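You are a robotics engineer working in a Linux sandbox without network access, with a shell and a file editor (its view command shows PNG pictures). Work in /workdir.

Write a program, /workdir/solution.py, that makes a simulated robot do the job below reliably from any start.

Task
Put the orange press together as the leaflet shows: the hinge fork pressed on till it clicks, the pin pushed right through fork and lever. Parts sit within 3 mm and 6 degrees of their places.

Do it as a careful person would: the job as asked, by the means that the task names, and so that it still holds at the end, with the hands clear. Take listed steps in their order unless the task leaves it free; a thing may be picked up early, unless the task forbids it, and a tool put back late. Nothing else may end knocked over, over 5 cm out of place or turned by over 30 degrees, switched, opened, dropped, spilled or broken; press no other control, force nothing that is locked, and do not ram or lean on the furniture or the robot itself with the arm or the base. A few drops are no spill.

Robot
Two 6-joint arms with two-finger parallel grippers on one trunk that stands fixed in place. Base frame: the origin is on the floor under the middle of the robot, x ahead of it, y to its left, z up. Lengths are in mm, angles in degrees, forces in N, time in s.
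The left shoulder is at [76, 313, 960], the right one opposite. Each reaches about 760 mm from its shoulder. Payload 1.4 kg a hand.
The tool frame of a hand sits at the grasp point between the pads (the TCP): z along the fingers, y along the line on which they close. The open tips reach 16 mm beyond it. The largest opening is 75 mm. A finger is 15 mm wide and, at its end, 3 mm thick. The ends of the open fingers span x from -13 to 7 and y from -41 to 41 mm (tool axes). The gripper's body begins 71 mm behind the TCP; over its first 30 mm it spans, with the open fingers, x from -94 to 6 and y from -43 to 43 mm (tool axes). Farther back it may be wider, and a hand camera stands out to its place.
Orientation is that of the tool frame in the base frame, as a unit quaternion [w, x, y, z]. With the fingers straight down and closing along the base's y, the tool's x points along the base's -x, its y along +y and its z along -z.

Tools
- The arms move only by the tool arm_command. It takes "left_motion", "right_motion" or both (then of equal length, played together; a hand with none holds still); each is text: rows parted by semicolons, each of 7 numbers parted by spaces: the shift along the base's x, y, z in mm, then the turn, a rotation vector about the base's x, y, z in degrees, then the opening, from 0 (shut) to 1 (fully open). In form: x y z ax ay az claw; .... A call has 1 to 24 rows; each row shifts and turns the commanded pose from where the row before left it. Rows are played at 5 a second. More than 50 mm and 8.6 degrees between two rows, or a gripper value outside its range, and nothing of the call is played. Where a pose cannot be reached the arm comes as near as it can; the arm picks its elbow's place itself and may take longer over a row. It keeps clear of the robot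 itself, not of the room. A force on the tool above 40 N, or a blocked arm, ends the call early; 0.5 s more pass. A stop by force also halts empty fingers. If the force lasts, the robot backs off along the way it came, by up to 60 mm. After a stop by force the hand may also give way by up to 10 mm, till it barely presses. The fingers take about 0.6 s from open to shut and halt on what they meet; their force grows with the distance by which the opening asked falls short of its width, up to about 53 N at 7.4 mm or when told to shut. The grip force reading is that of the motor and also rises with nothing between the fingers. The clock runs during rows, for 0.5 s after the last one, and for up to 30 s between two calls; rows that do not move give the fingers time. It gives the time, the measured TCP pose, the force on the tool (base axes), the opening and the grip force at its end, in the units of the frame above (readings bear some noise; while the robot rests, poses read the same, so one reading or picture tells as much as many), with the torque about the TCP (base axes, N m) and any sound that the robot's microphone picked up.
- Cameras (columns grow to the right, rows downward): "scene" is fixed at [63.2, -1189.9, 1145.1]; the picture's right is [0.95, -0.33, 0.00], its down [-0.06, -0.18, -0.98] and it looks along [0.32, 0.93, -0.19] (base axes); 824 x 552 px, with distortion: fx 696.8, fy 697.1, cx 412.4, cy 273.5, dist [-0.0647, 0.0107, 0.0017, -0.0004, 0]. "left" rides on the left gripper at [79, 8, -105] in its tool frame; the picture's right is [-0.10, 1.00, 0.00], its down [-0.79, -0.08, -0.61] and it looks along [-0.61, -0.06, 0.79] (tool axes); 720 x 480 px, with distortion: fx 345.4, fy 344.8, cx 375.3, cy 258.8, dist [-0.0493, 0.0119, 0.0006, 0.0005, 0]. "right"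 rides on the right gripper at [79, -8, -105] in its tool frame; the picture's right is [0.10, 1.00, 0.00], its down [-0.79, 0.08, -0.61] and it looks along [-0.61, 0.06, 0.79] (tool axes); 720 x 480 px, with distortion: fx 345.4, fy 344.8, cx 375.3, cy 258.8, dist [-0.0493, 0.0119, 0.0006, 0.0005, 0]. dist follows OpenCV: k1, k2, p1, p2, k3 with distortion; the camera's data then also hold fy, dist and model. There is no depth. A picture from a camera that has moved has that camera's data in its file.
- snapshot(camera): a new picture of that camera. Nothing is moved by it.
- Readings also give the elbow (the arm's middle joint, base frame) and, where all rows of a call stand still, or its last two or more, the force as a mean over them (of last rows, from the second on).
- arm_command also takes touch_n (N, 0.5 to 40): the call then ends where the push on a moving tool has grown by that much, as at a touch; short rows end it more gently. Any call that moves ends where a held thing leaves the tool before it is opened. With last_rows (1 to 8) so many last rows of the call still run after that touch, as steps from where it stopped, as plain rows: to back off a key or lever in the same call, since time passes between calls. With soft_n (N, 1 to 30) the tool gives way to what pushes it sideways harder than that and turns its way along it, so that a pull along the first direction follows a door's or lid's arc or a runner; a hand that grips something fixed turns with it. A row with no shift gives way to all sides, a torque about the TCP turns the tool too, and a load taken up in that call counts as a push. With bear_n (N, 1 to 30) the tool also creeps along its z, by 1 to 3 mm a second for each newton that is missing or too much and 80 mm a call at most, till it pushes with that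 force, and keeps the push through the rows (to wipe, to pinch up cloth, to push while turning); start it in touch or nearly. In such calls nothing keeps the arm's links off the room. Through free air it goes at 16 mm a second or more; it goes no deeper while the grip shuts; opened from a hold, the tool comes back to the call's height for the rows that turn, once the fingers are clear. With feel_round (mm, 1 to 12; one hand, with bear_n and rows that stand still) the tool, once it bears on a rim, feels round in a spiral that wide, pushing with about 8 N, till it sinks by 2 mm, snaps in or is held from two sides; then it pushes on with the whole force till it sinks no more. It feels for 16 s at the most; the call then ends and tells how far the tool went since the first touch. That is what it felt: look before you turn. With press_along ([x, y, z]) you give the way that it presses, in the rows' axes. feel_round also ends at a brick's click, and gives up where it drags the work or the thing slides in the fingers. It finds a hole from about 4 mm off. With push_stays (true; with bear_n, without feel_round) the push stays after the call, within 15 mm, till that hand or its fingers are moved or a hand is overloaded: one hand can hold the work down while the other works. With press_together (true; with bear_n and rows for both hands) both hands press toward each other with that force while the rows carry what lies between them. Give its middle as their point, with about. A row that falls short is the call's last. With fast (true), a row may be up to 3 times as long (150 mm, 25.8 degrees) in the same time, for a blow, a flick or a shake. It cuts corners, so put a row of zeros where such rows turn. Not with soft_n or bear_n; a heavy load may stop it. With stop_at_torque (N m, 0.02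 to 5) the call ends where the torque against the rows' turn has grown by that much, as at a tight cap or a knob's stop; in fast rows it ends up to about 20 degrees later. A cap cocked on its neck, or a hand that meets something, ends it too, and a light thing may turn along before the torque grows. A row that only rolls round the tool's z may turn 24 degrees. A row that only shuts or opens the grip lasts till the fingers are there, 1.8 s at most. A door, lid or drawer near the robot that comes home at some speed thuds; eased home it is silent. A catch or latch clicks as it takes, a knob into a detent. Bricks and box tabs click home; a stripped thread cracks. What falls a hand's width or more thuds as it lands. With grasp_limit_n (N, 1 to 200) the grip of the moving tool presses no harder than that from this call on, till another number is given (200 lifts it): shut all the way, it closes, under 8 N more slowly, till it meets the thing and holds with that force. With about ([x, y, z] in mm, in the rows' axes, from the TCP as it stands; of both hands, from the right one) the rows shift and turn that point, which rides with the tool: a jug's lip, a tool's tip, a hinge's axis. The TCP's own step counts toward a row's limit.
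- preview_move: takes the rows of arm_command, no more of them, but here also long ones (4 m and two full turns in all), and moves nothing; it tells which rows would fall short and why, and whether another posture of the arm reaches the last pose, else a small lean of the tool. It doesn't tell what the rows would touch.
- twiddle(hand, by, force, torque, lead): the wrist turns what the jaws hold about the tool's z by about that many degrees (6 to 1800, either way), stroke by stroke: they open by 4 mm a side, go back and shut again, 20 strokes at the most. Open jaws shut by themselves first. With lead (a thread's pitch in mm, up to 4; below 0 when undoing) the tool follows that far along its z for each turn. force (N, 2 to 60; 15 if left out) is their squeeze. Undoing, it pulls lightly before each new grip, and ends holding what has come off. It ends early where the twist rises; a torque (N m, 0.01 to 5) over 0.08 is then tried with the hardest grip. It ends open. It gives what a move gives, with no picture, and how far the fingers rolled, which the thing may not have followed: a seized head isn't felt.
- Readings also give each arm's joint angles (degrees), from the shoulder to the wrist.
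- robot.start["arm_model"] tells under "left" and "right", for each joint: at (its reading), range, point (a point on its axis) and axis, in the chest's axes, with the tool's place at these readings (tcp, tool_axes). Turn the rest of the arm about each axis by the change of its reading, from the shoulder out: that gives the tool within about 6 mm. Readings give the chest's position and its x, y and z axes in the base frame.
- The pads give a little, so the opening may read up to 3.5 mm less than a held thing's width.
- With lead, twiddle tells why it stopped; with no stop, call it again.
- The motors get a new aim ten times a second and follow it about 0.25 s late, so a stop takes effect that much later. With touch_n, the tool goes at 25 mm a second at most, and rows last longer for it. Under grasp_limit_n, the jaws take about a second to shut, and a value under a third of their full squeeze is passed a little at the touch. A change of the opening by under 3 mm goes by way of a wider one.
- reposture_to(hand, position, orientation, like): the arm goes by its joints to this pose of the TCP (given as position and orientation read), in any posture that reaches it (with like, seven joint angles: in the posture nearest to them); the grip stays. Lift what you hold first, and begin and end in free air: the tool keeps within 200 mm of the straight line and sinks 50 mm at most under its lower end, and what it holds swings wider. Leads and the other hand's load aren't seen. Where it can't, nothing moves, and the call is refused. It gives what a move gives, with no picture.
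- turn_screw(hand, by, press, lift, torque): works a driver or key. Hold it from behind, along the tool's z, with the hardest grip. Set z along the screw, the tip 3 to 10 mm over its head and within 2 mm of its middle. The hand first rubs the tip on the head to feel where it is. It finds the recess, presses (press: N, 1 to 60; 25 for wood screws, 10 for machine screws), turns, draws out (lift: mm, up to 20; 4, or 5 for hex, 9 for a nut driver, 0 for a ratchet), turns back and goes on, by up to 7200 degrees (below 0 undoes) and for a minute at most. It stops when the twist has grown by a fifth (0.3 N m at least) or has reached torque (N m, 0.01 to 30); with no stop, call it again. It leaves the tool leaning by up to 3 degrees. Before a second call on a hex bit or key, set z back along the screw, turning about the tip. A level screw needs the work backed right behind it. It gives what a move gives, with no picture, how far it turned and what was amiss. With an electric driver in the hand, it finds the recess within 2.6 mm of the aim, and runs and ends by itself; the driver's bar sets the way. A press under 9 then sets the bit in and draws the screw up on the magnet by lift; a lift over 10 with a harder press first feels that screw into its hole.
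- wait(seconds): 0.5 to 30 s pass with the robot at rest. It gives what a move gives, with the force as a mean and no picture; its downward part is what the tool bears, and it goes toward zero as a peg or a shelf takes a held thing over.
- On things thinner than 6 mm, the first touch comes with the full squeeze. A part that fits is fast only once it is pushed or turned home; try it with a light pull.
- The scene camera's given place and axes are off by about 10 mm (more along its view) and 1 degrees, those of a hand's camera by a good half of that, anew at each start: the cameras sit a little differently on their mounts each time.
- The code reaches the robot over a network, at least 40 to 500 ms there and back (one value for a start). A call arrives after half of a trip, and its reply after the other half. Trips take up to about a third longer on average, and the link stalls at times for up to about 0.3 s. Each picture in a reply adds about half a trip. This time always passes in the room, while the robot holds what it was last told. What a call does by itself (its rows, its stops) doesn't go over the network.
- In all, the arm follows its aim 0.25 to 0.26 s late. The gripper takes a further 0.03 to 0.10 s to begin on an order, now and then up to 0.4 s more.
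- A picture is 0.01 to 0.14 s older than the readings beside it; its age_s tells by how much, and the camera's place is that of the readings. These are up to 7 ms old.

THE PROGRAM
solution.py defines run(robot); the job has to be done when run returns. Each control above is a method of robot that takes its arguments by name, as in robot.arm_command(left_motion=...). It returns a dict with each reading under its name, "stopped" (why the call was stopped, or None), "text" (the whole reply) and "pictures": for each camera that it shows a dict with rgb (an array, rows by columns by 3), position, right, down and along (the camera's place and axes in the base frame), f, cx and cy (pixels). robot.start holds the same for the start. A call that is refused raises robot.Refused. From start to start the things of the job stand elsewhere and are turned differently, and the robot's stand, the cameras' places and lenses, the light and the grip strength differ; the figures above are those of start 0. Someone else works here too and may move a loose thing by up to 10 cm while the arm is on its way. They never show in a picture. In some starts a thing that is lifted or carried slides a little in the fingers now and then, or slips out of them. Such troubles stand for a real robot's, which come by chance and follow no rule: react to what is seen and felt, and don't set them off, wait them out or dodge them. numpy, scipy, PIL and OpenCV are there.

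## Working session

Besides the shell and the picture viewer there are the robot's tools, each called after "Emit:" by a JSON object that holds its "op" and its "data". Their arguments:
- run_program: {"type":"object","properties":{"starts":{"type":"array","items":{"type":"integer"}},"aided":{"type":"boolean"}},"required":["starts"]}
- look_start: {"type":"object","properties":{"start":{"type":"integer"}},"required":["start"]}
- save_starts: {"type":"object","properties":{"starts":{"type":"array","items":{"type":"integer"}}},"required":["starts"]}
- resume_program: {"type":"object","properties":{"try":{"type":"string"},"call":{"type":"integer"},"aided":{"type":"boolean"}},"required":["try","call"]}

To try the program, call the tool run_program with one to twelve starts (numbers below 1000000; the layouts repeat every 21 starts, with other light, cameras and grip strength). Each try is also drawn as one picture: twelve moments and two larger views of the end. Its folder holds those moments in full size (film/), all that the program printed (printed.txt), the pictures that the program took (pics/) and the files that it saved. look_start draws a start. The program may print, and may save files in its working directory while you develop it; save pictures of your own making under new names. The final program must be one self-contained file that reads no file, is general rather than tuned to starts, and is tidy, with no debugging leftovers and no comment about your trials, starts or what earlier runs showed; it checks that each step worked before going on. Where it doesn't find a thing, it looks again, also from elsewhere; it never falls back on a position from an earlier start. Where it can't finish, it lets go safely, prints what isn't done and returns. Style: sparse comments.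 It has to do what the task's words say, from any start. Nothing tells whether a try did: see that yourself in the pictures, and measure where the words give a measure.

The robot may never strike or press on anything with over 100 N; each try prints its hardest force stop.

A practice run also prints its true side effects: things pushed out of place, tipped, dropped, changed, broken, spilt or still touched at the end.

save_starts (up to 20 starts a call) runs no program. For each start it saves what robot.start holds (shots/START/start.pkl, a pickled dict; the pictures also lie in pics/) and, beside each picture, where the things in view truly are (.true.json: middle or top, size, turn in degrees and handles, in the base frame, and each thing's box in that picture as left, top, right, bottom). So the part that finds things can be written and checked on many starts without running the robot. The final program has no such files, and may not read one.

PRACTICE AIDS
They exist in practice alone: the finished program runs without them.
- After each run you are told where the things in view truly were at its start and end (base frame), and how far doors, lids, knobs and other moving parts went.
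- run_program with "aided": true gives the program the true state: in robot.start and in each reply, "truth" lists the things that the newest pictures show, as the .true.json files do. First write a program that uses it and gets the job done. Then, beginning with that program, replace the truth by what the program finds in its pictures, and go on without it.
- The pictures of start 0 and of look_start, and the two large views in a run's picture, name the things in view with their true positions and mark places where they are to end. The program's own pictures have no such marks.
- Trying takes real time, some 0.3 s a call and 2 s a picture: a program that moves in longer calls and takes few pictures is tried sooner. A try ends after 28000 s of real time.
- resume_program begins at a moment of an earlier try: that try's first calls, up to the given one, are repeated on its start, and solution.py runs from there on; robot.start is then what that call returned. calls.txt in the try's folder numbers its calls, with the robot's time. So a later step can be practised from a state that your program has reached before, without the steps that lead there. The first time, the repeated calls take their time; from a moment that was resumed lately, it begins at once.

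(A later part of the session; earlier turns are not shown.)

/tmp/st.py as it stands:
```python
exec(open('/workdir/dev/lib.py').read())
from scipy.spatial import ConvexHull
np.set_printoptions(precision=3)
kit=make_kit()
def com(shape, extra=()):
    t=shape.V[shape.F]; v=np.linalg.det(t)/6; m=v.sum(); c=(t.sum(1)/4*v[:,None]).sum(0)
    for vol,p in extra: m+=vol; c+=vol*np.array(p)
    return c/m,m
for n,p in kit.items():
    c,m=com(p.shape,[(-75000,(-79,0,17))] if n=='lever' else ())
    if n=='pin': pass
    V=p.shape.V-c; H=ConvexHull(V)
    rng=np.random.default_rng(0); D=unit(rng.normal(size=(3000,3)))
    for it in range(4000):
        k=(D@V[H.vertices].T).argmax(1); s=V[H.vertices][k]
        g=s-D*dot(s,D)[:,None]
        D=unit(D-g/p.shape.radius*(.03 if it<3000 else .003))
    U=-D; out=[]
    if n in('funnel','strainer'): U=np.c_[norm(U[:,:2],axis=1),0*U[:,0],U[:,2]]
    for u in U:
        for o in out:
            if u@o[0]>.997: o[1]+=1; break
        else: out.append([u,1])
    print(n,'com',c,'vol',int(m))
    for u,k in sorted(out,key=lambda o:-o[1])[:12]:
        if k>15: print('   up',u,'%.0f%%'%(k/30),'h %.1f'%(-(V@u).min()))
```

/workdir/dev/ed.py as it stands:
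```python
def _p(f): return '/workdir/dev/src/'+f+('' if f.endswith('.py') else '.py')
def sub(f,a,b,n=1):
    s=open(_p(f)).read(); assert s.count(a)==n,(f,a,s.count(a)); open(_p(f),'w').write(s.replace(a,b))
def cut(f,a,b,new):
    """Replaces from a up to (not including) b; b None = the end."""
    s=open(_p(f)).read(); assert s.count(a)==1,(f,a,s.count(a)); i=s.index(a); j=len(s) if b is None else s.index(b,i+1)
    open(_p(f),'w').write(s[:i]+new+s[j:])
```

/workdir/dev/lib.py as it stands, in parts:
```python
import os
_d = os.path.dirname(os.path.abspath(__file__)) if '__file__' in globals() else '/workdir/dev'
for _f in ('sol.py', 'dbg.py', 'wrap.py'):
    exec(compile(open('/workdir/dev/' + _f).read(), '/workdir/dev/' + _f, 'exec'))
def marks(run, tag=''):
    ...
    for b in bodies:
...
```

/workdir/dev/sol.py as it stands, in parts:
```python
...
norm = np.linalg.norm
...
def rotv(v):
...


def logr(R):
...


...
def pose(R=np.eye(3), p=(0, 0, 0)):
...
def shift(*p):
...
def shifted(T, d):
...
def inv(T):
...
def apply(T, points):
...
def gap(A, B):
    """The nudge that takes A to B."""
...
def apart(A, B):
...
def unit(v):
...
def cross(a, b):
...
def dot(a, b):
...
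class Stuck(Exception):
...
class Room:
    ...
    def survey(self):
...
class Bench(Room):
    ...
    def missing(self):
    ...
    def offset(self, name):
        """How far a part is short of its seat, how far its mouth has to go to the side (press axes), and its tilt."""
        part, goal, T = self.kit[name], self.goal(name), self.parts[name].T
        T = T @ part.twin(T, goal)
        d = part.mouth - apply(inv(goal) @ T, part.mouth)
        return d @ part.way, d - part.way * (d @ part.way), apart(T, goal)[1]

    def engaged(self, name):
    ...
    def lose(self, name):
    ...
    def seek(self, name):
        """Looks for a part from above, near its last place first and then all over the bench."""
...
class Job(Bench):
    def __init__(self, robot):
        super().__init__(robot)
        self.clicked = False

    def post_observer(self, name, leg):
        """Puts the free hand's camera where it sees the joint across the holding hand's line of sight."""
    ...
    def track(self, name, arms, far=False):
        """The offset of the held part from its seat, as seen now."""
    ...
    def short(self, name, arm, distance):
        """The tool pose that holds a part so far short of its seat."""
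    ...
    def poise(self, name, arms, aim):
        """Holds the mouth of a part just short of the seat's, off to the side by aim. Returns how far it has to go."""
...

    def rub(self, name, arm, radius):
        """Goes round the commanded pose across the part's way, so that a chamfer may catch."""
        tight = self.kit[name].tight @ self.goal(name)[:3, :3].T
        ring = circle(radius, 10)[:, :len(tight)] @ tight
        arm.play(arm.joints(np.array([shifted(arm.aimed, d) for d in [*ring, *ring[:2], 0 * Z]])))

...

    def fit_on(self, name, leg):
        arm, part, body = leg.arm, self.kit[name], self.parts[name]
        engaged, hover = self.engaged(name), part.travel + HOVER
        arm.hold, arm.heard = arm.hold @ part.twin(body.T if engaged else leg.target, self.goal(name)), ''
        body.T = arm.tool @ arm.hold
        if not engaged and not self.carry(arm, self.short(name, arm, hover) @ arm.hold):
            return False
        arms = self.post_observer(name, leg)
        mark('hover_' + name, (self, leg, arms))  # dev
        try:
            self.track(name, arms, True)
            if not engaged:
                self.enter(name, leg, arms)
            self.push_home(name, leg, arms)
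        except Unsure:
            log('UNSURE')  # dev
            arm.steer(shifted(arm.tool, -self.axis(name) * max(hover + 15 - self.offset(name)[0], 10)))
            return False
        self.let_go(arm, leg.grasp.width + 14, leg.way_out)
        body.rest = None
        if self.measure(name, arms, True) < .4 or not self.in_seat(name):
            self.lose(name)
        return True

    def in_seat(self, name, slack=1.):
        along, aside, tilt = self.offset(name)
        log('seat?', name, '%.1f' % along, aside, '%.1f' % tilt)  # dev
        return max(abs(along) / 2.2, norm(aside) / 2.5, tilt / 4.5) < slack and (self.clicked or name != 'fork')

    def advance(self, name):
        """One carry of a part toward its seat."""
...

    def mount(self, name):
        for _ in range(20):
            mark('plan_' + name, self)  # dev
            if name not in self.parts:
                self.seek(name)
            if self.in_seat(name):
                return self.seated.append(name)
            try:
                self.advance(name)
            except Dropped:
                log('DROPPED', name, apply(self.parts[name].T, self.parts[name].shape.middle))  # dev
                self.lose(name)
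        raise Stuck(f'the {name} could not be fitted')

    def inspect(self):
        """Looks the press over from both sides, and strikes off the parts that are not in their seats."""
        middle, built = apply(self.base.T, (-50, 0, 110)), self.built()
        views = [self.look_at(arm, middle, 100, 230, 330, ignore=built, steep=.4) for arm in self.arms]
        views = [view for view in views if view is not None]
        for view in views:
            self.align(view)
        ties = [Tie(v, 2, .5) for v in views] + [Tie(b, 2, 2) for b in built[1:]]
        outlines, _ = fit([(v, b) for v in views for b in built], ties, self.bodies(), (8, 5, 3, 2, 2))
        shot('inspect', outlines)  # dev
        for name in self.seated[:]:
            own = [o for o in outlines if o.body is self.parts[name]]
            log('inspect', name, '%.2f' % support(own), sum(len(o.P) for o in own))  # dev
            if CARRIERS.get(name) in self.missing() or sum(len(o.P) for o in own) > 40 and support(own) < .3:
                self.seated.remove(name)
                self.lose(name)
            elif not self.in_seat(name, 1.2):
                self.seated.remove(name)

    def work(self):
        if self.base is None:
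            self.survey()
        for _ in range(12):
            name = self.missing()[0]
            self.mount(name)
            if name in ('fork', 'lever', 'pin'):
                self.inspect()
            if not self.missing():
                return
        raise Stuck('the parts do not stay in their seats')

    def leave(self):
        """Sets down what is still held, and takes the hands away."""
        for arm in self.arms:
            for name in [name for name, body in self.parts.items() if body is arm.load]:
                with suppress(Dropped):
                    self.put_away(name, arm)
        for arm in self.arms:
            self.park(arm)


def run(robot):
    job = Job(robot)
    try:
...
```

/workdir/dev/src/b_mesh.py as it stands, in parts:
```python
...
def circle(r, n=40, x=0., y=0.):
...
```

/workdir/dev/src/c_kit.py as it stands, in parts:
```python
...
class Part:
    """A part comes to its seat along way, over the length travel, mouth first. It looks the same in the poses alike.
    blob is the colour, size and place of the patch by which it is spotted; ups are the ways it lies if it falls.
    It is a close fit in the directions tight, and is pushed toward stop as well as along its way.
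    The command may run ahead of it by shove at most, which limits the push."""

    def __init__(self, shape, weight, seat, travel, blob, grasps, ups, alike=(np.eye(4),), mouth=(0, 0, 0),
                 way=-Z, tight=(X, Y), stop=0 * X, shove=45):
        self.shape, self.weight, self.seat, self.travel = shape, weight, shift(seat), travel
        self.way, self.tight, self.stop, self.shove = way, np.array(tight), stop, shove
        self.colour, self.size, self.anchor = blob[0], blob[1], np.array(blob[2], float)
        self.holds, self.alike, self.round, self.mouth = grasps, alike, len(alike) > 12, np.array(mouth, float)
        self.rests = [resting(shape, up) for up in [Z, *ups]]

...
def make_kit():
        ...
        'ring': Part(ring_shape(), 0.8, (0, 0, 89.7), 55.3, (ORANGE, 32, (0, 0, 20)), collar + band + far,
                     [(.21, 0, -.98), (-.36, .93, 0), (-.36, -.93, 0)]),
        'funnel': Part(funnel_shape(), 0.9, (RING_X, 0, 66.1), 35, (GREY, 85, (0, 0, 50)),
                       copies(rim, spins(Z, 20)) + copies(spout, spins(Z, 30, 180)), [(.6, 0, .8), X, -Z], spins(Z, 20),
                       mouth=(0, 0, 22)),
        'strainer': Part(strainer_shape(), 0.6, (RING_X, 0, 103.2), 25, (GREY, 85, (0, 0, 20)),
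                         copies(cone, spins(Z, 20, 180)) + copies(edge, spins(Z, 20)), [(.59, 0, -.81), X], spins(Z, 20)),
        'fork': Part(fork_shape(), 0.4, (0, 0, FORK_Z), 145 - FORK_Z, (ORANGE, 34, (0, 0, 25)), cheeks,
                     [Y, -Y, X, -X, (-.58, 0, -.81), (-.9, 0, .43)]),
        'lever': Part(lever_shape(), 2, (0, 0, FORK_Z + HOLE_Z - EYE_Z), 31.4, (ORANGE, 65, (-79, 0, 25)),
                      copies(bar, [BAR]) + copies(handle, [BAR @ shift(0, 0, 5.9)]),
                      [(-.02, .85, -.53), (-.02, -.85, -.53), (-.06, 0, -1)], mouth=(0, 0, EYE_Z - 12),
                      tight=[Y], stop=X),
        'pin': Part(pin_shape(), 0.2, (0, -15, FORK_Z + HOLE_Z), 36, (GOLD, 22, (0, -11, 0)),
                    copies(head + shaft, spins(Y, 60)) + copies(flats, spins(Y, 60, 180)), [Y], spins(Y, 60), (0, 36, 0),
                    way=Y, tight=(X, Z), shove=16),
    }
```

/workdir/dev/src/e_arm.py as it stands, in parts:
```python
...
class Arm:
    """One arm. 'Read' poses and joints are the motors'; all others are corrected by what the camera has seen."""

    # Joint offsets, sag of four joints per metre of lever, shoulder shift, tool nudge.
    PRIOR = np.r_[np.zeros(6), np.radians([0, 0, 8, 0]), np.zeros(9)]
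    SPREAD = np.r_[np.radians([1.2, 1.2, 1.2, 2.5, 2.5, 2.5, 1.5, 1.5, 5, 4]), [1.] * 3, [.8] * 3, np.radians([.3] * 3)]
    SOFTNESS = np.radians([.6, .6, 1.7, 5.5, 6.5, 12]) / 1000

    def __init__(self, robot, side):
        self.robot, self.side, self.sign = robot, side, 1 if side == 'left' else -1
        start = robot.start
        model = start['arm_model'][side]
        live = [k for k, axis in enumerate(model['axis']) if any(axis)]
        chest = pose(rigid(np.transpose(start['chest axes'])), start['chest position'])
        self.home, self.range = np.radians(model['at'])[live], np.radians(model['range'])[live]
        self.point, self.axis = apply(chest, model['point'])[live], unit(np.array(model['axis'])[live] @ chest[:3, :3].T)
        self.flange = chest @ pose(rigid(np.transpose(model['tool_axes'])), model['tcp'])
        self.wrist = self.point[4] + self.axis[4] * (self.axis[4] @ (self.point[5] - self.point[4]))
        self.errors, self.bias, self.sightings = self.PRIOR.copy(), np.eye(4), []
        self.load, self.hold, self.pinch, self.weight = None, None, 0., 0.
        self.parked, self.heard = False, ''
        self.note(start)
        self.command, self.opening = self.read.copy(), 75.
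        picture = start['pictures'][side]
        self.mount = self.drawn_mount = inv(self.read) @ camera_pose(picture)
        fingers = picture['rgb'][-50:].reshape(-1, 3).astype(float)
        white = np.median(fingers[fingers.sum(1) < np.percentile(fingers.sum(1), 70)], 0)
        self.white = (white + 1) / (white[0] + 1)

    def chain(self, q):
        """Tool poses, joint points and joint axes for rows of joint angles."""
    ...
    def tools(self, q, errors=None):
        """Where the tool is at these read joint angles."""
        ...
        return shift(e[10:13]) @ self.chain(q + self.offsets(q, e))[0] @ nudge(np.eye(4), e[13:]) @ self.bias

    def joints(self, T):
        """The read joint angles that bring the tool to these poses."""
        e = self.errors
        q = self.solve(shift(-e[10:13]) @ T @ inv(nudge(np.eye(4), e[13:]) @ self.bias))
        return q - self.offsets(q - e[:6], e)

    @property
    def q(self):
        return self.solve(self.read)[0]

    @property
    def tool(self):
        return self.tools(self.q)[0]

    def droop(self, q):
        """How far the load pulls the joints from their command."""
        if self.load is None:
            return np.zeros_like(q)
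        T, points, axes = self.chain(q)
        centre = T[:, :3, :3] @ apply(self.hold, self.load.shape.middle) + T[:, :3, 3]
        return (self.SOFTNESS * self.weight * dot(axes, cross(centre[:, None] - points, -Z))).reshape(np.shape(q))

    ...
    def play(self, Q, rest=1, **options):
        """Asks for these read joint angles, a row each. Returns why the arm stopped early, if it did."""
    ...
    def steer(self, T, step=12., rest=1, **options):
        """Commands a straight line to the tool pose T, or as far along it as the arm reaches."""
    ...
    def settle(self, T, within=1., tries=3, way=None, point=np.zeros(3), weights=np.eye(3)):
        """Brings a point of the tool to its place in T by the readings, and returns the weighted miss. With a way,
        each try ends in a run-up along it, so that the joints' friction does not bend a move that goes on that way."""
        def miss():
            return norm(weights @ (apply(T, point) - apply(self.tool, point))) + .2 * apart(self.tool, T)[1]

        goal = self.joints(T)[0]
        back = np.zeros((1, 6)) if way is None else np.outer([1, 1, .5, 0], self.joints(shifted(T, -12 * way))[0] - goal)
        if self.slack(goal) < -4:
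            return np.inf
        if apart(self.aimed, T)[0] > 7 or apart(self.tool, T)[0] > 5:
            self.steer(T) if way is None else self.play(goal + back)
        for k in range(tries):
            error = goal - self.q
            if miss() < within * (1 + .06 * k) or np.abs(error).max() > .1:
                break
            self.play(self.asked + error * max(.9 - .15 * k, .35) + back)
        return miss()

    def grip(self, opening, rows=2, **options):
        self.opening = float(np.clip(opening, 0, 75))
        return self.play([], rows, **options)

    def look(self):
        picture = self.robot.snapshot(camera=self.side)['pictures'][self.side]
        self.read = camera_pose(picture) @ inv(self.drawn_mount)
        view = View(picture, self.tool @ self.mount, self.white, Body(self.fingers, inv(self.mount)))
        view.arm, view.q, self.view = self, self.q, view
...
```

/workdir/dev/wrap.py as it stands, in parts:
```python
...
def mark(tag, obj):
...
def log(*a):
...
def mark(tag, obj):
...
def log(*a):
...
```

```bash
cd /workdir/dev; cat > stat.py <<'E'
import sys,glob,re,collections
for d in sorted(sum([glob.glob('/workdir/runs/%s*'%p) for p in sys.argv[1:]],[])):
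    try: L=open(d+'/log.txt').read().split('\n')
    except OSError: continue
    c=collections.defaultdict(collections.Counter); name=None
    for l in L:
        w=l.split()
        if len(w)<3: continue
        if w[2]=='leg': name=w[3]; c[name]['L']+=1
        for k,t in (('poised','p'),('entered','e'),('home','h'),('UNSURE','U'),('DROPPED','D'),('PRESS','M'),('put','B'),('stopped','S')):
            if w[2]==k: c[name][t]+=1
    print(d.split('/')[-1],L[-2].split(']')[0],' | '.join('%s %s'%(n and n[:3],''.join('%s%d'%kv for kv in v.items())) for n,v in c.items()))
E
mv stat.py st.py; python st.py 019 020; cat x5.py; cat wrap.py | head -70; cat build.py
```

```text
019_start21 [425 763s sle L1p2e1h2 | rin L1p2e1h2 | fun L1p1e1h2 | str L1p1e1h2 | for L1p3e1h2 | lev L1p3e1h2 | pin L2p4e3h10
019_start24 [362 812s sle L1p2e1h2 | rin L1p1e2h2 | fun L1p1e1h2 | str L1p2e1h2 | for L1p1e1h2 | lev L1p1e1h2 | pin L1p4e2h2
019_start25 [220 434s sle L3p8e9h12U2B2
019_start34 [559 910s sle L1p3e1h2 | rin L2p3e1h2 | fun L1p2e1h2 | str L1p5e2h2 | for L2p3e3h6 | lev L1p4e3h2 | pin L1p4e2h2
019_start35 [466 812s sle L4p18e29h23U2B2
019_start40 [746 1270s sle L1p1e1h2 | rin L1p2e1h2 | fun L1p2e1h2 | str L1p2e1h2 | for L4D1p2e1h2 | lev L4p11e5h20 | pin L4D1p1e1h10
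020_start22 [360 657s sle L1p2e1h3 | rin L1p3e1h2 | fun L1p1e1h1 | str L1p2e1h1 | for L1p1e1h2 | lev L2p1e1h1 | pin L1p1e1h3
020_start23 [458 818s sle L1p1e1h3 | rin L4B1p3e1h2 | fun L1p3e1h1 | str L1p2e1h1 | for L1p3e1h1 | lev L1p1e1h1 | pin L1p4e2h3
020_start26 [713 1194s sle L1p3e1h4 | rin L2p3e1h2 | fun L2p1e1h1 | str L1p2e1h1 | for L1p3e1h3 | lev L1p1e1h1 | pin L3p30e17U1B1M1h6
020_start27 [484 946s sle L1p1e1h3 | rin L1p2e1h2 | fun L1p3e1h1 | str L1p1e1h1 | for L1p4e8h3 | lev L1p3e2h2 | pin L2p2e3h2
020_start28 [516 921s sle L1p1e1h3 | rin L2p1e1h2 | fun L3p3e1h1 | str L1p1e2h1 | for L1p1e1h1 | lev L1p3e2h1 | pin L5D1p4e2h3
020_start29 [409 777s sle L1p2e1h3 | rin L1p3e2h2 | fun L1p3e1h1 | str L1p2e1h1 | for L1p3e1h1 | lev L1p6e2h1 | pin L1p2e2h2
020_start46 [120 238s sle L3p3e1h4
020_start56 [778 1136s sle L1p3e1h3 | rin L3p19e10U1B1h2 | fun L1p1e1h1 | str L1p3e1h1 | for L1p1e1h1 | lev L5p8e7h29

def _work(self):
    arm = self.arms[1]
    out = []
    for p, R in (((500, -40, 990), aim(25, 30)), ((450, -150, 990), aim(20, 5))):
        T = pose(R, p)
        g = arm.joints(T)[0]
        arm.play(np.linspace(arm.q, g, 8))
        log('posture', np.degrees(g))
        up = arm.joints(shifted(T, 12 * Z))[0] - g
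        log('up', np.degrees(up))
        wide = np.sign(up) * np.maximum(np.abs(up), np.radians([.5, 1.2, 2.5, 2, .8, .8]))
        variants = {'now': np.outer([1, 1, .5, 0], up), 'slow': np.outer([1, 1, .7, .45, .3, .2, .12, .06, .03, 0], up),
                    'wide': np.outer([1, 1, .5, 0], wide), 'wideslow': np.outer([1, 1, .7, .45, .3, .2, .12, .06, .03, 0], wide),
                    'dither': np.outer([(-.8) ** k for k in range(14)] + [0], wide),
                    'dither2': np.outer(np.repeat([(-.72) ** k for k in range(10)] + [0], 2), wide)}
        for name, rows in variants.items():
            Q, P, D = [], [], []
            for k in range(8):
                arm.play(g + rows + self.rng.normal(0, .003, 6) * np.r_[np.ones(len(rows) - 3), 0, 0, 0][:, None])
                Q.append(np.degrees(arm.q - g)); P.append(gap(T, arm.tool)[:3])
                if k % 2:
                    arm.steer(shifted(T, -8 * Z), 2); D.append(gap(T, arm.tool)[:3] - P[-1])
            np.set_printoptions(precision=2)
            log(name, 'mean', np.mean(Q, 0), 'sd', np.std(Q, 0), 'pos sd', np.std(P, 0), 'veer', np.mean(D, 0), np.std(D, 0))
Job.work = _work
import os, functools
STOP_AFTER = None
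RESUME = None
PIC_DIR = None
COUNT = {'calls': 0, 'pics': 0, 'marks': 0}
def _view_state(v):
    d = {k: x for k, x in v.__dict__.items() if k not in ('rgb', 'image', 'classes', 'masks', 'ridges', 'light', 'wood')}
    d['picture'] = {**d['picture'], 'rgb': np.zeros((v.size[1], v.size[0], 0), np.uint8)}
    return d
def _view_getattr(v, k):
    if k != 'rgb': raise AttributeError(k)
    d, n = v.__dict__['source']
    d = d or PIC_DIR
    files = sorted((f for f in glob.glob(d + '/pics/*.png') if not os.path.basename(f).startswith('000')), key=lambda f: int(os.path.basename(f).split('_')[0]))
    v.rgb = cv2.imread(files[n])[..., ::-1].copy()
    return v.rgb
View.__getstate__ = _view_state
View.__getattr__ = _view_getattr
_look = Arm.look
def _look2(self):
    v = _look(self); v.source = (None, COUNT['pics']); COUNT['pics'] += 1
    return v
Arm.look = _look2
class Tap:
    def __init__(s, robot): s._r = robot; s.start = robot.start; s.Refused = robot.Refused; s.t = 0
    def __getattr__(s, k):
        if k.startswith('__'): raise AttributeError(k)
        def call(**kw):
            r = getattr(s._r, k)(**kw); COUNT['calls'] += 1
            s.t = r.get('time_s', s.t)
            CALLS.append((k, kw, {a: b for a, b in r.items() if a != 'pictures'}))
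            return r
        return call
    def __reduce__(s): return (type(None), ())
CALLS = []
FITS = []
class _P(pickle.Pickler):
    def persistent_id(s, o):
        if isinstance(o, Tap): return 'robot'
        if isinstance(o, type) and o.__module__ == Arm.__module__: return 'class:' + o.__name__
        if isinstance(o, dict) and 'pictures' in o and o['pictures']: return 'reply'
class _U(pickle.Unpickler):
    robot = None
    def persistent_load(s, k):
        return s.robot if k == 'robot' else {} if k == 'reply' else globals()[k[6:]]
def mark(tag, obj):
    os.makedirs('marks', exist_ok=True)
    with open('marks/%03d_%s_c%d.pkl' % (COUNT['marks'], tag, COUNT['calls']), 'wb') as f: _P(f).dump(obj)
    COUNT['marks'] += 1
def unmark(fn, robot=None):
    global PIC_DIR
    PIC_DIR = os.path.dirname(os.path.dirname(fn))
    u = _U(open(fn, 'rb')); u.robot = robot
    return u.load()
def log(*a):
    with open('log.txt', 'a') as f: print('[%d %.0fs]' % (COUNT['calls'], next((c[2]['time_s'] for c in CALLS[::-1] if 'time_s' in c[2]), 0)), *a, file=f)
def finish():
    pickle.dump(CALLS, open('calls.pkl', 'wb')); pickle.dump(FITS, open('fits.pkl', 'wb'))
DEG = np.array([1, 1, 1, 57.3, 57.3, 57.3])
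LIVE = False
np.set_printoptions(precision=1, suppress=True, linewidth=200, legacy='1.25')
def shot(tag, outlines, focus=None):
    if not LIVE: return
    os.makedirs('shots', exist_ok=True)
    names = {id(p.shape): n for n, p in JOB.kit.items()}
    FITS.append((COUNT['calls'], tag, [dict(name=names.get(id(o.body.shape), 'base'), T=o.body.T, rest=o.body.rest, cam=o.view.T, source=o.view.source[1], white=o.view.white,
        picture={**o.view.picture, 'rgb': None}, support=o.support(), **{k: getattr(o, k) for k in 'edge t rim P out inner outer blur'.split()}) for o in outlines]))
    ims = []
    for v in {id(o.view): o.view for o in outlines}.values():
        mine = [o for o in outlines if o.view is v]
"""python build.py [final | NAME=VALUE ...]: joins src/*.py into sol.py (library) and ../solution.py."""
import glob, sys, os
os.chdir(os.path.dirname(os.path.abspath(__file__)))
text = ''.join(open(f).read() for f in sorted(glob.glob('src/*.py')))
open('sol.py', 'w').write(text)
args = sys.argv[1:]
if args == ['final']:
    text = ''.join(l for l in text.splitlines(True) if not l.rstrip().endswith('# dev'))
    open('../solution.py', 'w').write(text)
elif args and args != ['lib']:
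    extra = [a for a in args if a.endswith('.py')]
    head = '\n\n' + open('dbg.py').read() + '\n' + open('wrap.py').read() + '\n'
    open('../solution.py', 'w').write(text + head + ''.join(a + '\n' for a in args if '=' in a) + ''.join(open(f).read() for f in extra))
print(len(text.splitlines()), 'lines')
```

```bash
cd /workdir/dev; for r in 020_start22 020_start23 020_start26 020_start27 020_start28 020_start29 020_start56 019_start21 019_start24 019_start34 019_start40; do echo "== $r $(grep -E 'seat\? lever' /workdir/runs/$r/log.txt | tail -4 | sed -E 's/^\[[0-9]+ [0-9]+s\] seat\? lever//' | tr '\n' '|')"; done; grep -E "leg lever|home|seat\? lever|entered|poised" /workdir/runs/020_start56/log.txt | awk '/leg lever/{p=1} p' | cut -c1-110 | head -40; ls /workdir/runs/020_start56/
```

```text
== 020_start22  0.1 [-0.2  0.3  0. ] 1.5| 0.1 [-0.2  0.3  0. ] 1.5| 0.5 [0.2 0.3 0. ] 1.3| 0.3 [-0.1  0.3  0. ] 1.7|
== 020_start23  -0.0 [ 0.6 -0.2  0. ] 2.1| -0.0 [ 0.6 -0.2  0. ] 2.1| 0.2 [ 0.9 -0.6  0. ] 1.9| 0.2 [ 0.3 -0.5  0. ] 1.7|
== 020_start26  0.5 [-0.4 -0.3  0. ] 1.4| 0.5 [-0.4 -0.3  0. ] 1.4| 1.2 [-0.4  0.2  0. ] 1.4| -0.3 [-0.5 -1.   0. ] 2.4|
== 020_start27  0.6 [ 0.3 -0.2  0. ] 3.1| 0.6 [ 0.3 -0.2  0. ] 3.1| 0.9 [ 0.7 -0.   0. ] 3.1| 0.6 [ 0.6 -0.1  0. ] 2.0|
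== 020_start28  -0.0 [0.3 0.4 0. ] 2.1| -0.0 [0.3 0.4 0. ] 2.1| 0.1 [-0.3  0.2  0. ] 1.6| 0.5 [-0.  -0.5  0. ] 2.0|
== 020_start29  -0.8 [-0.3  0.6  0. ] 1.8| -0.8 [-0.3  0.6  0. ] 1.8| -0.6 [-0.3  0.4  0. ] 2.5| 1.0 [ 0.2 -0.3  0. ] 2.3|
== 020_start56  1.2 [ 3.1 -0.5  0. ] 1.8| -0.3 [ 0.7 -0.7  0. ] 1.0| -0.3 [ 0.7 -0.7  0. ] 1.0| 0.6 [ 1.8 -0.8  0. ] 1.9|
== 019_start21  -124.0 [230.7 164.4   0. ] 85.0| 0.8 [-0.5 -0.2  0. ] 2.6| 0.8 [-0.3 -0.5  0. ] 2.8| 0.4 [ 0.5 -0.7  0. ] 1.5|
== 019_start24  -123.6 [221.4 193.7   0. ] 87.1| 0.3 [-1.  -0.6  0. ] 1.3| 1.1 [-0.2 -0.5  0. ] 1.3| 0.7 [ 0.1 -0.2  0. ] 1.6|
== 019_start34  -121.7 [215.9 147.3   0. ] 87.4| -0.4 [-1.1 -0.2  0. ] 1.2| 0.4 [ 0.1 -0.3  0. ] 2.0| 0.5 [ 0.  -0.5  0. ] 2.1|
== 019_start40  3.6 [1.3 1.4 0. ] 4.2| 0.3 [1.1 0.8 0. ] 2.4| 0.8 [ 0.5 -0.4  0. ] 2.3| 1.0 [0.9 0.2 0. ] 2.6|
[471 724s] leg lever right hops 1 cost 3.4 grasp [-138.7    1.7   62.5] [ 0.  -1.   0.3] [-0.5 -0.2 -0.8] 0.0 
[501 776s] poised 0.2 4.3 [0.4 1.1 0. ] 0.8
[509 783s] poised 0.4 4.5 [-0.2  0.9  0. ] 0.2
[517 790s] poised 0.3 5.3 [1.9 1.8 0. ] 0.6
[523 794s] entered 0 3.7 [1.2 0.4 0. ] 4.0 [1.1 0.6 0.3]
[531 804s] entered 4 -0.1 [ 0.6 -1.9  0. ] 6.0 [1.2 0.6 0.3]
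[534 806s] poised 0.5 1.2 [-3.5 -1.5  0. ] 1.0
[540 813s] poised 0.5 0.1 [-0.8  0.9  0. ] 0.8
[547 818s] entered 0 -1.4 [-1.9  0.4  0. ] 0.5 [0.6 0.1 0.6]
[554 824s] entered 4 -0.4 [-1.4  0.4  0. ] 3.0 [0.7 0.7 0.9]
[557 828s] poised 0.5 1.7 [ 1.3 -1.3  0. ] 0.8
[563 830s] entered 0 0.0 [ 0.4 -1.6  0. ] 1.7 [-1.9  0.2 -1.5]
[567 837s] entered 4 -2.1 [-0.2 -3.1  0. ] 2.3 [0.  0.4 0.5]
[571 842s] poised 0.5 4.9 [ 1.5 -0.8  0. ] 1.9
[578 851s] poised 0.7 4.4 [-1.2  0.6  0. ] 0.4
[581 854s] entered 0 -8.6 [-1.2  1.4  0. ] 0.5 [-0.1 -0.3 -2.7]
[584 857s] home 5 -0.0 [2.2 1.2 0. ] 1.2 [0.6 0.8 0.1] 
[587 859s] home 10 -0.1 [1.9 1.4 0. ] 1.2 [0.9 2.1 1.3] 
[590 861s] home 14 0.6 [2.7 2.5 0. ] 1.1 [-0.7  2.8  0. ] 
[597 866s] home 20 0.8 [2.6 1.9 0. ] 2.2 [2.2 3.3 6.3] 
[604 871s] home 30 2.1 [4.8 3.  0. ] 4.2 [-0.2  3.5 10.5] 
[607 874s] home 45 1.8 [6.1 3.1 0. ] 7.3 [-1.4  4.7 16.3] 
[616 890s] seat? lever 0.8 [5.  0.5 0. ] 1.1
[616 890s] leg lever right hops 1 cost 0.6 grasp [-58.9   0.   61.2] [ 0. -1.  0.] [-0.2  0.  -1. ] 0.0 0.0
[631 919s] home 5 0.1 [4. 0. 0.] 1.1 [1.6 1.1 0.4] 
[634 922s] home 10 0.4 [ 3.3 -0.1  0. ] 1.6 [2.6 2.2 3. ] 
[637 925s] home 14 0.1 [ 2.9 -0.2  0. ] 0.7 [1.7 2.4 3.6] 
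[640 928s] home 20 -0.4 [ 2.7 -0.4  0. ] 0.7 [0.3 2.1 4.9] 
[643 931s] home 30 -1.9 [ 3.  -0.2  0. ] 1.0 [-0.1  1.9  7.7] 
[649 935s] home 45 -0.3 [ 3.8 -0.6  0. ] 1.2 [-1.7  0.3 12.8] 
[654 946s] seat? lever 1.1 [ 4.  -0.7  0. ] 2.1
[658 955s] seat? lever 1.5 [ 3.6 -0.3  0. ] 1.8
[658 955s] leg lever right hops 1 cost 0.7 grasp [-57.5   0.   61. ] [ 0. -1.  0.] [-0.4  0.  -0.9] 0.0 0.0
[673 984s] home 5 -0.4 [ 3.  -0.5  0. ] 0.8 [-0.1  1.  -1.5] 
[676 987s] home 10 -0.7 [ 3.  -0.4  0. ] 2.1 [2.3 1.3 2.8] 
[679 990s] home 14 -1.3 [ 2.6 -0.4  0. ] 0.6 [1.  1.3 2.7] 
[682 993s] home 20 -1.5 [ 2.4 -0.4  0. ] 0.6 [0.3 1.5 2.8] 
[685 996s] home 30 -2.1 [ 2.1 -0.6  0. ] 0.7 [-0.9  1.4  7.3] 
[691 1000s] home 45 0.1 [ 3.5 -0.6  0. ] 2.0 [-2.9  0.4 10.4] 
[696 1011s] seat? lever 0.6 [ 3.8 -0.5  0. ] 2.0
calls.pkl
calls.txt
film
film.png
fits.pkl
log.txt
marks
pics
printed.txt
shots
solution.py
```

```bash
cd /workdir/dev; cp -r src old/src_v4; cat > p1.py <<'E'
from ed import *
sub('e_arm', "SOFTNESS = np.radians([.6, .6, 1.7, 5.5, 6.5, 12]) / 1000", "SOFTNESS = np.radians([.7, .7, .9, 5.5, 5.7, 8]) / 1000")
cut('e_arm', "    def droop(self, q):", "    @property\n    def asked", '''    def give(self, q, point, force):
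        """How far the joints yield to a force on a point of the tool."""
        T, points, axes = self.chain(q)
        lever = (T[:, :3, :3] @ point + T[:, :3, 3])[:, None] - points
        return (self.SOFTNESS * dot(axes, cross(lever, np.reshape(force, (-1, 1, 3))))).reshape(np.shape(q))

    def droop(self, q):
        return 0 * q if self.load is None else self.give(q, apply(self.hold, self.load.shape.middle), -self.weight * Z)

''')
sub('e_arm', """            self.play(self.asked + error * max(.9 - .15 * k, .35) + back)
        return miss()
""", """            self.play(self.asked + error * max(.9 - .15 * k, .35) + back)
        self.lag = np.clip(self.asked - self.q, -.04, .04)
        return miss()

    def press(self, poses, point, forces, step=5.):
        \"\"\"Goes through tool poses, commanding each so far beyond that a point of the tool presses with its force.\"\"\"
        Q = self.joints(poses)
        Q += self.lag + self.give(Q, point, forces)
        n = int(apart(self.aimed, self.tools(Q[:1])[0])[0] / step) + 1
        return self.play(np.r_[np.linspace(self.asked, Q[0], n + 1)[1:-1], Q])
""")
sub('e_arm', "self.parked, self.heard = False, ''", "self.parked, self.heard, self.lag = False, '', np.zeros(6)")
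cut('c_kit', "    It is a close fit in the directions tight,", "        self.colour, self.size", '''    It is a close fit in the directions tight, is free to turn about spin, and is pushed home with push at most.
    It goes in by steps no longer than stride."""

    def __init__(self, shape, weight, seat, travel, blob, grasps, ups, alike=(np.eye(4),), mouth=(0, 0, 0),
                 way=-Z, tight=(X, Y), spin=0 * X, push=-10 * Z, stride=45):
        self.shape, self.weight, self.seat, self.travel = shape, weight, shift(seat), travel
        self.way, self.tight, self.spin, self.push, self.stride = way, np.array(tight), spin, push, stride
''')
sub('c_kit', "(-.9, 0, .43)]),", "(-.9, 0, .43)], push=-20 * Z),")
sub('c_kit', "tight=[Y], stop=X),", "tight=[Y], push=6 * X - 2 * Z),")
sub('c_kit', "way=Y, tight=(X, Z), shove=16),", "way=Y, tight=(X, Z), spin=Y, push=7 * Y, stride=9),")
sub('i_parts', """        return d @ part.way, d - part.way * (d @ part.way), apart(T, goal)[1]
""", """        turn = np.degrees(logr(goal[:3, :3].T @ T[:3, :3]))
        return d @ part.way, d - part.way * (d @ part.way), norm(turn - part.spin * (turn @ part.spin))
""")
cut('j_job', "    def rub(self", "    def fit_on", '''    def push(self, name, arm, T, force, rub=0.):
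        """Leans on the work from the tool pose T with a force in the press's axes.
        With rub, the part goes round once and wobbles, so that a chamfer may catch or a jam come loose."""
        part, goal = self.kit[name], self.goal(name)
        R, entrance = goal[:3, :3], goal @ shift(part.mouth - part.way * part.travel)
        loop = rub * circle(1, 12)[np.arange(14 if rub else 1) % 12]
        sides = loop[:, :len(part.tight)] @ part.tight
        turns = np.radians(.6 * cross(part.way, sides) + np.outer(.8 * rub * np.sin(np.arange(len(loop))), part.way))
        poses = [entrance @ pose(rotv(turn), side) @ inv(entrance) @ T for side, turn in zip(sides, turns)]
        return arm.press(np.array(poses), apply(arm.hold, part.mouth), (force + .6 * sides) @ R.T)

    def enter(self, name, leg, arms):
        """Starts the held part on its way into the seat, feeling round the place where it seems to be."""
        arm, part, axis = arms[0], self.kit[name], self.axis(name)
        for attempt in range(8):
            if attempt in (3, 6):
                arms[:] = self.post_observer(name, leg)
            aim = (attempt % 3 > 0) * 1.2 * np.array([np.cos(attempt * np.pi), np.sin(attempt * 2.)])[:len(part.tight)]
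            if self.feel_in(name, arms, aim @ part.tight):
                return
        raise Unsure

    def feel_in(self, name, arms, aim):
        arm, part, axis = arms[0], self.kit[name], self.axis(name)
        ahead, poised = self.poise(name, arms, aim), arm.tool
        arm.steer(shifted(arm.aimed, axis * (ahead + 4)), 2)
        log('touch', '%.1f' % (self.offset(name)[0] - part.travel), self.offset(name)[1], arm.force)  # dev
        for rub in (0, .8, 1.5, 2.2, 3):
            self.push(name, arm, shifted(poised, axis * (gap(poised, arm.tool)[:3] @ axis + 1)), 2.2 * part.way, rub)
            along, aside, _ = self.offset(name)
            log('rub', rub, '%.1f' % (along - part.travel), aside, arm.force)  # dev
            if along < part.travel - 4.5 or norm(part.tight @ aside) > 5:
                break
        along, aside, tilt = self.track(name, arms)
        log('entered', rub, '%.1f' % (along - part.travel), aside, '%.1f' % tilt, arm.force)  # dev
        return along < part.travel - 4

    def push_home(self, name, leg, arms):
        """Pushes a part on, harder and with a rub where it sticks, until it is in its seat; the fork has to click."""
        arm, part, along, stalls, stuck = arms[0], self.kit[name], self.offset(name)[0], 0, False
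        for _ in range(14):
            T = self.short(name, arm, max(along - (2 if stuck else part.stride), -1))
            force = part.push * (.2, .35, .5, .7, .85, 1)[stalls]
            if self.push(name, arm, T, force, stuck * min(1 + stalls / 2, 3)) == 'out of reach':
                arms[:] = self.post_observer(name, leg)
            before, (along, aside, tilt) = along, self.track(name, arms, True)
            log('home', stalls, stuck, '%.1f' % along, aside, '%.1f' % tilt, arm.force, arm.heard)  # dev
            stuck = along > before - 4 or along < 3
            if (along < 1.5 and ('snap' in arm.heard or stalls == 5) if name == 'fork'
                    else along < 1.2 and aside @ unit(part.push) < .7):
                return self.pushed.add(name)
            stalls += stuck
            if stalls == 6:
                break
        if along > max(part.travel - 14, 5):
            raise Unsure
        if name != 'fork':
            self.pushed.add(name)

''')
sub('j_job', "self.clicked = False", "self.pushed = set()")
sub('j_job', "and (self.clicked or name != 'fork')", "and (name in self.pushed or name not in ('fork', 'lever'))")
E
python p1.py; python build.py lib; sed -n 70,120p wrap.py; grep -n "def circle" -A4 src/b_mesh.py
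```

```text
1991 lines
        mine = [o for o in outlines if o.view is v]
        ims.append(draw(v, mine, size=400, pad=20 if focus is None else 45, text='%d %s' % (COUNT['calls'], tag), focus=focus))
    cv2.imwrite('shots/%03d_%s.jpg' % (COUNT['calls'], tag), np.hstack(ims))
_mark, _log = mark, log
def mark(tag, obj):
    if LIVE: _mark(tag, obj)
def log(*a):
    _log(*a) if LIVE else print(*a)
def dev_run(robot):
    global LIVE, JOB
    LIVE = True
    cv2.setNumThreads(1)
    robot = Tap(robot); t = time.process_time()
    if RESUME:
        def off(f):
            j = unmark(f)
            return sum(norm(a.read[:3, 3] - robot.start[a.side + '_position']) for a in j.arms) + norm(j.arms[0].drawn_mount[:3, 3] * 0)
        f = min([RESUME] if isinstance(RESUME, str) else RESUME, key=off)
        print('resume', f, off(f))
        job = unmark(f, robot)
        COUNT['calls'] = int(f.split('_c')[-1][:-4])
        COUNT['pics'] = len(robot.start.get('pictures') or ())
        job.kit = make_kit()
        for n, b in job.parts.items(): b.shape = job.kit[n].shape; b.rest = getattr(b, 'rest', job.kit[n].rests[0])
        job.base.shape = BASE.shape
        job.failures = []
        for a in job.arms: a.__dict__.setdefault('weight', 0); a.__dict__.setdefault('adrift', False)
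    else:
        job = Job(robot)
    JOB = job
    try:
        job.work()
        print('done')
    except Stuck as e:
        print('STUCK', e)
    finally:
        mark('end', job); finish(); job.leave(); finish(); print('cpu %.0f' % (time.process_time() - t), 'missing', job.missing())
run = dev_run
27:def circle(r, n=40, x=0., y=0.):
28-    a = np.arange(n) * 2 * np.pi / n
29-    return np.c_[x + r * np.cos(a), y + r * np.sin(a)]
30-
31-
```

```bash
cd /workdir/dev; cat > p1.py <<'E'
from ed import *
sub('j_job', """        if along > max(part.travel - 14, 5):
            raise Unsure
""", """        if along > max(part.travel - 14, 5):
            if name == 'pin':
                self.pushed.discard('lever')
                self.seated.remove('lever')
            raise Unsure
""")
cut('j_job', "    def mount(self, name):", "    def inspect", "")
cut('j_job', "    def work(self):", "    def leave", '''    def work(self):
        if self.base is None:
            self.survey()
        rounds = dict.fromkeys(self.kit, 0)
        while self.missing():
            name = self.missing()[0]
            mark('plan_' + name, self)  # dev
            rounds[name] += 1
            if rounds[name] > 24:
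                raise Stuck(f'the {name} could not be fitted')
            if name not in self.parts:
                self.seek(name)
            if self.in_seat(name):
                self.seated.append(name)
                if name in ('fork', 'lever', 'pin'):
                    self.inspect()
                continue
            try:
                self.advance(name)
            except Dropped:
                log('DROPPED', name, apply(self.parts[name].T, self.parts[name].shape.middle))  # dev
                self.lose(name)

''')
E
python p1.py; cat > x6.py <<'E'

_enter = Job.enter
def _enter2(self, name, leg, arms):
    arm, part, axis = arms[0], self.kit[name], self.axis(name)
    done = self.__dict__.setdefault('tried', set())
    n = {'ring': 2, 'lever': 2, 'pin': 6}.get(name, 0) * (name not in done)
    done.add(name)
    for k in range(n):
        a = self.rng.uniform(0, 6.28)
        r = (0, 1.5, 2.5)[(k + (n == 2)) % 3]
        aim = r * (np.array([np.cos(a), np.sin(a)]) if len(part.tight) > 1 else np.sign([np.cos(a)]))
        ok = self.feel_in(name, arms, aim @ part.tight)
        log('TRIAL', name, r, aim, ok)
        arm.steer(arm.tool, 4, rest=0)
        arm.steer(shifted(arm.tool, -axis * (part.travel - self.offset(name)[0] + 10)), 4)
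        self.track(name, arms, True)
    return _enter(self, name, leg, arms)
Job.enter = _enter2
E
python build.py x6.py
```

```text
1991 lines
```

Emit:
{"op": "run_program", "data": {"starts": [67,30,31,32,77,36]}}

```text
start 67: the program ran to its end; ended at 256 s after 104 calls; force stops 0; side effects: none; picture: runs/021_start67/film.png
truly, at the start (base frame, mm): column sleeve middle [344.0, -228.0, 777.0], turned -133.0 degrees; ring bracket middle [717.0, -207.0, 757.0], turned -47.0 degrees; juice funnel middle [573.0, 373.0, 771.0], turned 165.0 degrees; cone strainer middle [438.0, 373.0, 765.0], turned -95.0 degrees; press lever middle [470.0, 235.0, 774.0], turned 178.0 degrees; hinge pin middle [443.0, -114.0, 749.0], turned 174.0 degrees; hinge fork middle [446.0, -249.0, 768.0], turned 67.0 degrees; clay griddle middle [440.0, -430.0, 755.0], turned -70.0 degrees; orange press base middle [565.0, 52.0, 812.0], turned -90.0 degrees; brazier base middle [491.0, -635.0, 799.0], turned -90.0 degrees; pot frame middle [625.0, -410.0, 750.0], turned -90.0 degrees
truly, at the end (base frame, mm): column sleeve middle [565.0, -10.0, 793.0], turned -90.0 degrees; ring bracket middle [699.0, -212.0, 757.0], turned -58.0 degrees; juice funnel middle [573.0, 373.0, 771.0], turned 165.0 degrees; cone strainer middle [438.0, 373.0, 765.0], turned -95.0 degrees; press lever middle [470.0, 235.0, 774.0], turned 178.0 degrees; hinge pin middle [443.0, -114.0, 749.0], turned 174.0 degrees; hinge fork middle [446.0, -249.0, 768.0], turned 67.0 degrees; clay griddle middle [440.0, -430.0, 755.0], turned -70.0 degrees; brazier base middle [491.0, -635.0, 799.0], turned -90.0 degrees; pot frame middle [625.0, -410.0, 750.0], turned -90.0 degrees
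STUCK the ring cannot be reached
cpu 41 missing ['ring', 'funnel', 'strainer', 'fork', 'lever', 'pin']

start 30: the program ran to its end; ended at 1421 s after 884 calls; force stops 0; side effects: none; picture: runs/021_start30/film.png
truly, at the start (base frame, mm): column sleeve middle [505.0, 84.0, 777.0], turned -102.0 degrees; ring bracket middle [589.0, -276.0, 757.0], turned 5.0 degrees; juice funnel middle [696.0, 290.0, 771.0], turned -166.0 degrees; cone strainer middle [479.0, 327.0, 765.0], turned -73.0 degrees; press lever middle [498.0, 198.0, 774.0], turned 171.0 degrees; hinge pin middle [491.0, -84.0, 749.0], turned 169.0 degrees; hinge fork middle [454.0, -233.0, 768.0], turned 94.0 degrees; clay griddle middle [490.0, -480.0, 755.0], turned -70.0 degrees; banana leaf tamale middle [290.0, 766.0, 760.0], turned 2.0 degrees; corn husk tamale middle [360.0, 766.0, 760.0], turned 1.0 degrees; banana leaf tamale middle [428.0, 766.0, 760.0], turned 2.0 degrees; brazier base middle [541.0, -685.0, 799.0], turned -90.0 degrees; corn husk tamale middle [500.0, 766.0, 760.0], turned -1.0 degrees; tamale tray middle [395.0, 830.0, 746.0], turned 0.0 degrees
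truly, at the end (base frame, mm): column sleeve middle [615.0, -61.0, 793.0], turned -91.0 degrees; ring bracket middle [615.0, -4.0, 846.0], turned -90.0 degrees; juice funnel middle [614.0, 20.0, 835.0], turned -179.0 degrees; cone strainer middle [613.0, 20.0, 866.0], turned -71.0 degrees; press lever middle [615.0, 31.0, 895.0], turned -90.0 degrees; hinge pin middle [607.0, -60.0, 907.0], turned -87.0 degrees; hinge fork middle [615.0, -63.0, 894.0], turned -90.0 degrees; clay griddle middle [490.0, -480.0, 755.0], turned -70.0 degrees; banana leaf tamale middle [290.0, 766.0, 760.0], turned 2.0 degrees; corn husk tamale middle [360.0, 766.0, 760.0], turned 1.0 degrees; brazier base middle [541.0, -685.0, 799.0], turned -90.0 degrees; banana leaf tamale middle [428.0, 766.0, 760.0], turned 2.0 degrees; pot frame middle [675.0, -460.0, 750.0], turned -90.0 degrees
done
cpu 189 missing []

start 31: the program ran to its end; ended at 993 s after 589 calls; force stops 0; side effects: none; picture: runs/021_start31/film.png
truly, at the start (base frame, mm): column sleeve middle [326.0, -303.0, 777.0], turned 94.0 degrees; ring bracket middle [473.0, -195.0, 757.0], turned 106.0 degrees; juice funnel middle [546.0, 271.0, 771.0], turned -6.0 degrees; cone strainer middle [355.0, 359.0, 765.0], turned -18.0 degrees; press lever middle [468.0, 160.0, 774.0], turned -177.0 degrees; hinge pin middle [335.0, -11.0, 749.0], turned -16.0 degrees; hinge fork middle [319.0, -205.0, 768.0], turned 37.0 degrees; clay griddle middle [390.0, -480.0, 755.0], turned -70.0 degrees; brazier base middle [441.0, -685.0, 799.0], turned -90.0 degrees; corn husk tamale middle [260.0, 766.0, 760.0], turned 1.0 degrees; banana leaf tamale middle [328.0, 766.0, 760.0], turned 2.0 degrees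; pot frame middle [575.0, -460.0, 750.0], turned -90.0 degrees; corn husk tamale middle [400.0, 766.0, 760.0], turned -1.0 degrees; tamale tray middle [295.0, 830.0, 746.0], turned 0.0 degrees
truly, at the end (base frame, mm): column sleeve middle [515.0, -61.0, 793.0], turned 180.0 degrees; ring bracket middle [515.0, -4.0, 846.0], turned -90.0 degrees; juice funnel middle [514.0, 20.0, 835.0], turned 49.0 degrees; cone strainer middle [513.0, 20.0, 866.0], turned -51.0 degrees; press lever middle [516.0, 31.0, 894.0], turned -90.0 degrees; hinge pin middle [506.0, -60.0, 907.0], turned -90.0 degrees; hinge fork middle [515.0, -63.0, 894.0], turned -90.0 degrees; clay griddle middle [390.0, -480.0, 755.0], turned -70.0 degrees; brazier base middle [441.0, -685.0, 799.0], turned -90.0 degrees; pot frame middle [575.0, -460.0, 750.0], turned -90.0 degrees; banana leaf tamale middle [328.0, 766.0, 760.0], turned 2.0 degrees; corn husk tamale middle [260.0, 766.0, 760.0], turned 1.0 degrees; corn husk tamale middle [400.0, 766.0, 760.0], turned -1.0 degrees
done
cpu 162 missing []

start 32: the program ran to its end; ended at 1223 s after 700 calls; force stops 0; side effects: none; picture: runs/021_start32/film.png
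truly, at the start (base frame, mm): column sleeve middle [502.0, -140.0, 777.0], turned -65.0 degrees; ring bracket middle [654.0, -225.0, 757.0], turned -141.0 degrees; juice funnel middle [617.0, 313.0, 771.0], turned -93.0 degrees; cone strainer middle [472.0, -5.0, 765.0], turned 12.0 degrees; press lever middle [507.0, 187.0, 774.0], turned -166.0 degrees; hinge pin middle [433.0, -123.0, 749.0], turned -98.0 degrees; hinge fork middle [515.0, -284.0, 768.0], turned 70.0 degrees; clay griddle middle [490.0, -480.0, 755.0], turned -70.0 degrees; banana leaf tamale middle [290.0, 766.0, 760.0], turned 2.0 degrees; corn husk tamale middle [360.0, 766.0, 760.0], turned 1.0 degrees; banana leaf tamale middle [428.0, 766.0, 760.0], turned 2.0 degrees; brazier base middle [541.0, -685.0, 799.0], turned -90.0 degrees; corn husk tamale middle [500.0, 766.0, 760.0], turned -1.0 degrees; tamale tray middle [395.0, 830.0, 746.0], turned 0.0 degrees
truly, at the end (base frame, mm): column sleeve middle [615.0, -61.0, 793.0], turned -90.0 degrees; ring bracket middle [615.0, -4.0, 846.0], turned -90.0 degrees; juice funnel middle [614.0, 19.0, 835.0], turned -60.0 degrees; cone strainer middle [613.0, 19.0, 866.0], turned -39.0 degrees; press lever middle [614.0, 31.0, 895.0], turned -90.0 degrees; hinge pin middle [607.0, -61.0, 907.0], turned -90.0 degrees; hinge fork middle [615.0, -63.0, 894.0], turned -89.0 degrees; clay griddle middle [490.0, -480.0, 755.0], turned -70.0 degrees; banana leaf tamale middle [290.0, 766.0, 760.0], turned 2.0 degrees; corn husk tamale middle [360.0, 766.0, 760.0], turned 1.0 degrees; brazier base middle [541.0, -685.0, 799.0], turned -90.0 degrees; banana leaf tamale middle [428.0, 766.0, 760.0], turned 2.0 degrees; pot frame middle [675.0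, -460.0, 750.0], turned -90.0 degrees
done
cpu 177 missing []

start 77: the program ran to its end; ended at 954 s after 448 calls; force stops 0; side effects: none; picture: runs/021_start77/film.png
truly, at the start (base frame, mm): column sleeve middle [412.0, -18.0, 777.0], turned -108.0 degrees; ring bracket middle [302.0, -324.0, 757.0], turned 173.0 degrees; juice funnel middle [654.0, -16.0, 771.0], turned -50.0 degrees; cone strainer middle [598.0, 232.0, 765.0], turned 7.0 degrees; press lever middle [470.0, 51.0, 774.0], turned 131.0 degrees; hinge pin middle [212.0, -170.0, 749.0], turned -106.0 degrees; hinge fork middle [334.0, -90.0, 768.0], turned 21.0 degrees; orange press base middle [437.0, -150.0, 812.0], turned -135.0 degrees; orange press leaflet middle [617.0, -300.0, 873.0], turned -135.0 degrees
truly, at the end (base frame, mm): column sleeve middle [392.0, -195.0, 793.0], turned -45.0 degrees; ring bracket middle [432.0, -155.0, 846.0], turned -135.0 degrees; juice funnel middle [448.0, -138.0, 835.0], turned -67.0 degrees; cone strainer middle [448.0, -138.0, 866.0], turned -13.0 degrees; press lever middle [454.0, -138.0, 897.0], turned -138.0 degrees; hinge pin middle [212.0, -170.0, 749.0], turned -106.0 degrees; hinge fork middle [390.0, -197.0, 894.0], turned -135.0 degrees; pot frame middle [152.0, -520.0, 750.0], turned -135.0 degrees; orange press leaflet middle [617.0, -300.0, 873.0], turned -135.0 degrees; orange press base middle [437.0, -150.0, 812.0], turned -135.0 degrees
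STUCK the lever was not found
cpu 179 missing ['lever', 'pin']

start 36: the program ran to its end; ended at 1108 s after 661 calls; force stops 0; side effects: none; picture: runs/021_start36/film.png
truly, at the start (base frame, mm): column sleeve middle [417.0, -333.0, 777.0], turned 85.0 degrees; ring bracket middle [513.0, -212.0, 757.0], turned 169.0 degrees; juice funnel middle [725.0, 224.0, 771.0], turned 135.0 degrees; cone strainer middle [419.0, 323.0, 765.0], turned -122.0 degrees; press lever middle [392.0, 170.0, 774.0], turned -177.0 degrees; hinge pin middle [380.0, -19.0, 749.0], turned -166.0 degrees; hinge fork middle [342.0, -199.0, 768.0], turned 125.0 degrees; clay griddle middle [390.0, -480.0, 755.0], turned -70.0 degrees; orange press base middle [515.0, 2.0, 812.0], turned -90.0 degrees; brazier base middle [441.0, -685.0, 799.0], turned -90.0 degrees; pot frame middle [575.0, -460.0, 750.0], turned -90.0 degrees
truly, at the end (base frame, mm): column sleeve middle [515.0, -60.0, 793.0], turned 90.0 degrees; ring bracket middle [515.0, -4.0, 846.0], turned -90.0 degrees; juice funnel middle [515.0, 19.0, 835.0], turned 150.0 degrees; cone strainer middle [514.0, 18.0, 866.0], turned -152.0 degrees; press lever middle [515.0, 32.0, 895.0], turned -90.0 degrees; hinge pin middle [507.0, -60.0, 907.0], turned -90.0 degrees; hinge fork middle [515.0, -63.0, 894.0], turned -90.0 degrees; clay griddle middle [390.0, -480.0, 755.0], turned -70.0 degrees; brazier base middle [441.0, -685.0, 799.0], turned -90.0 degrees; pot frame middle [575.0, -460.0, 750.0], turned -90.0 degrees
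done
cpu 189 missing []
```

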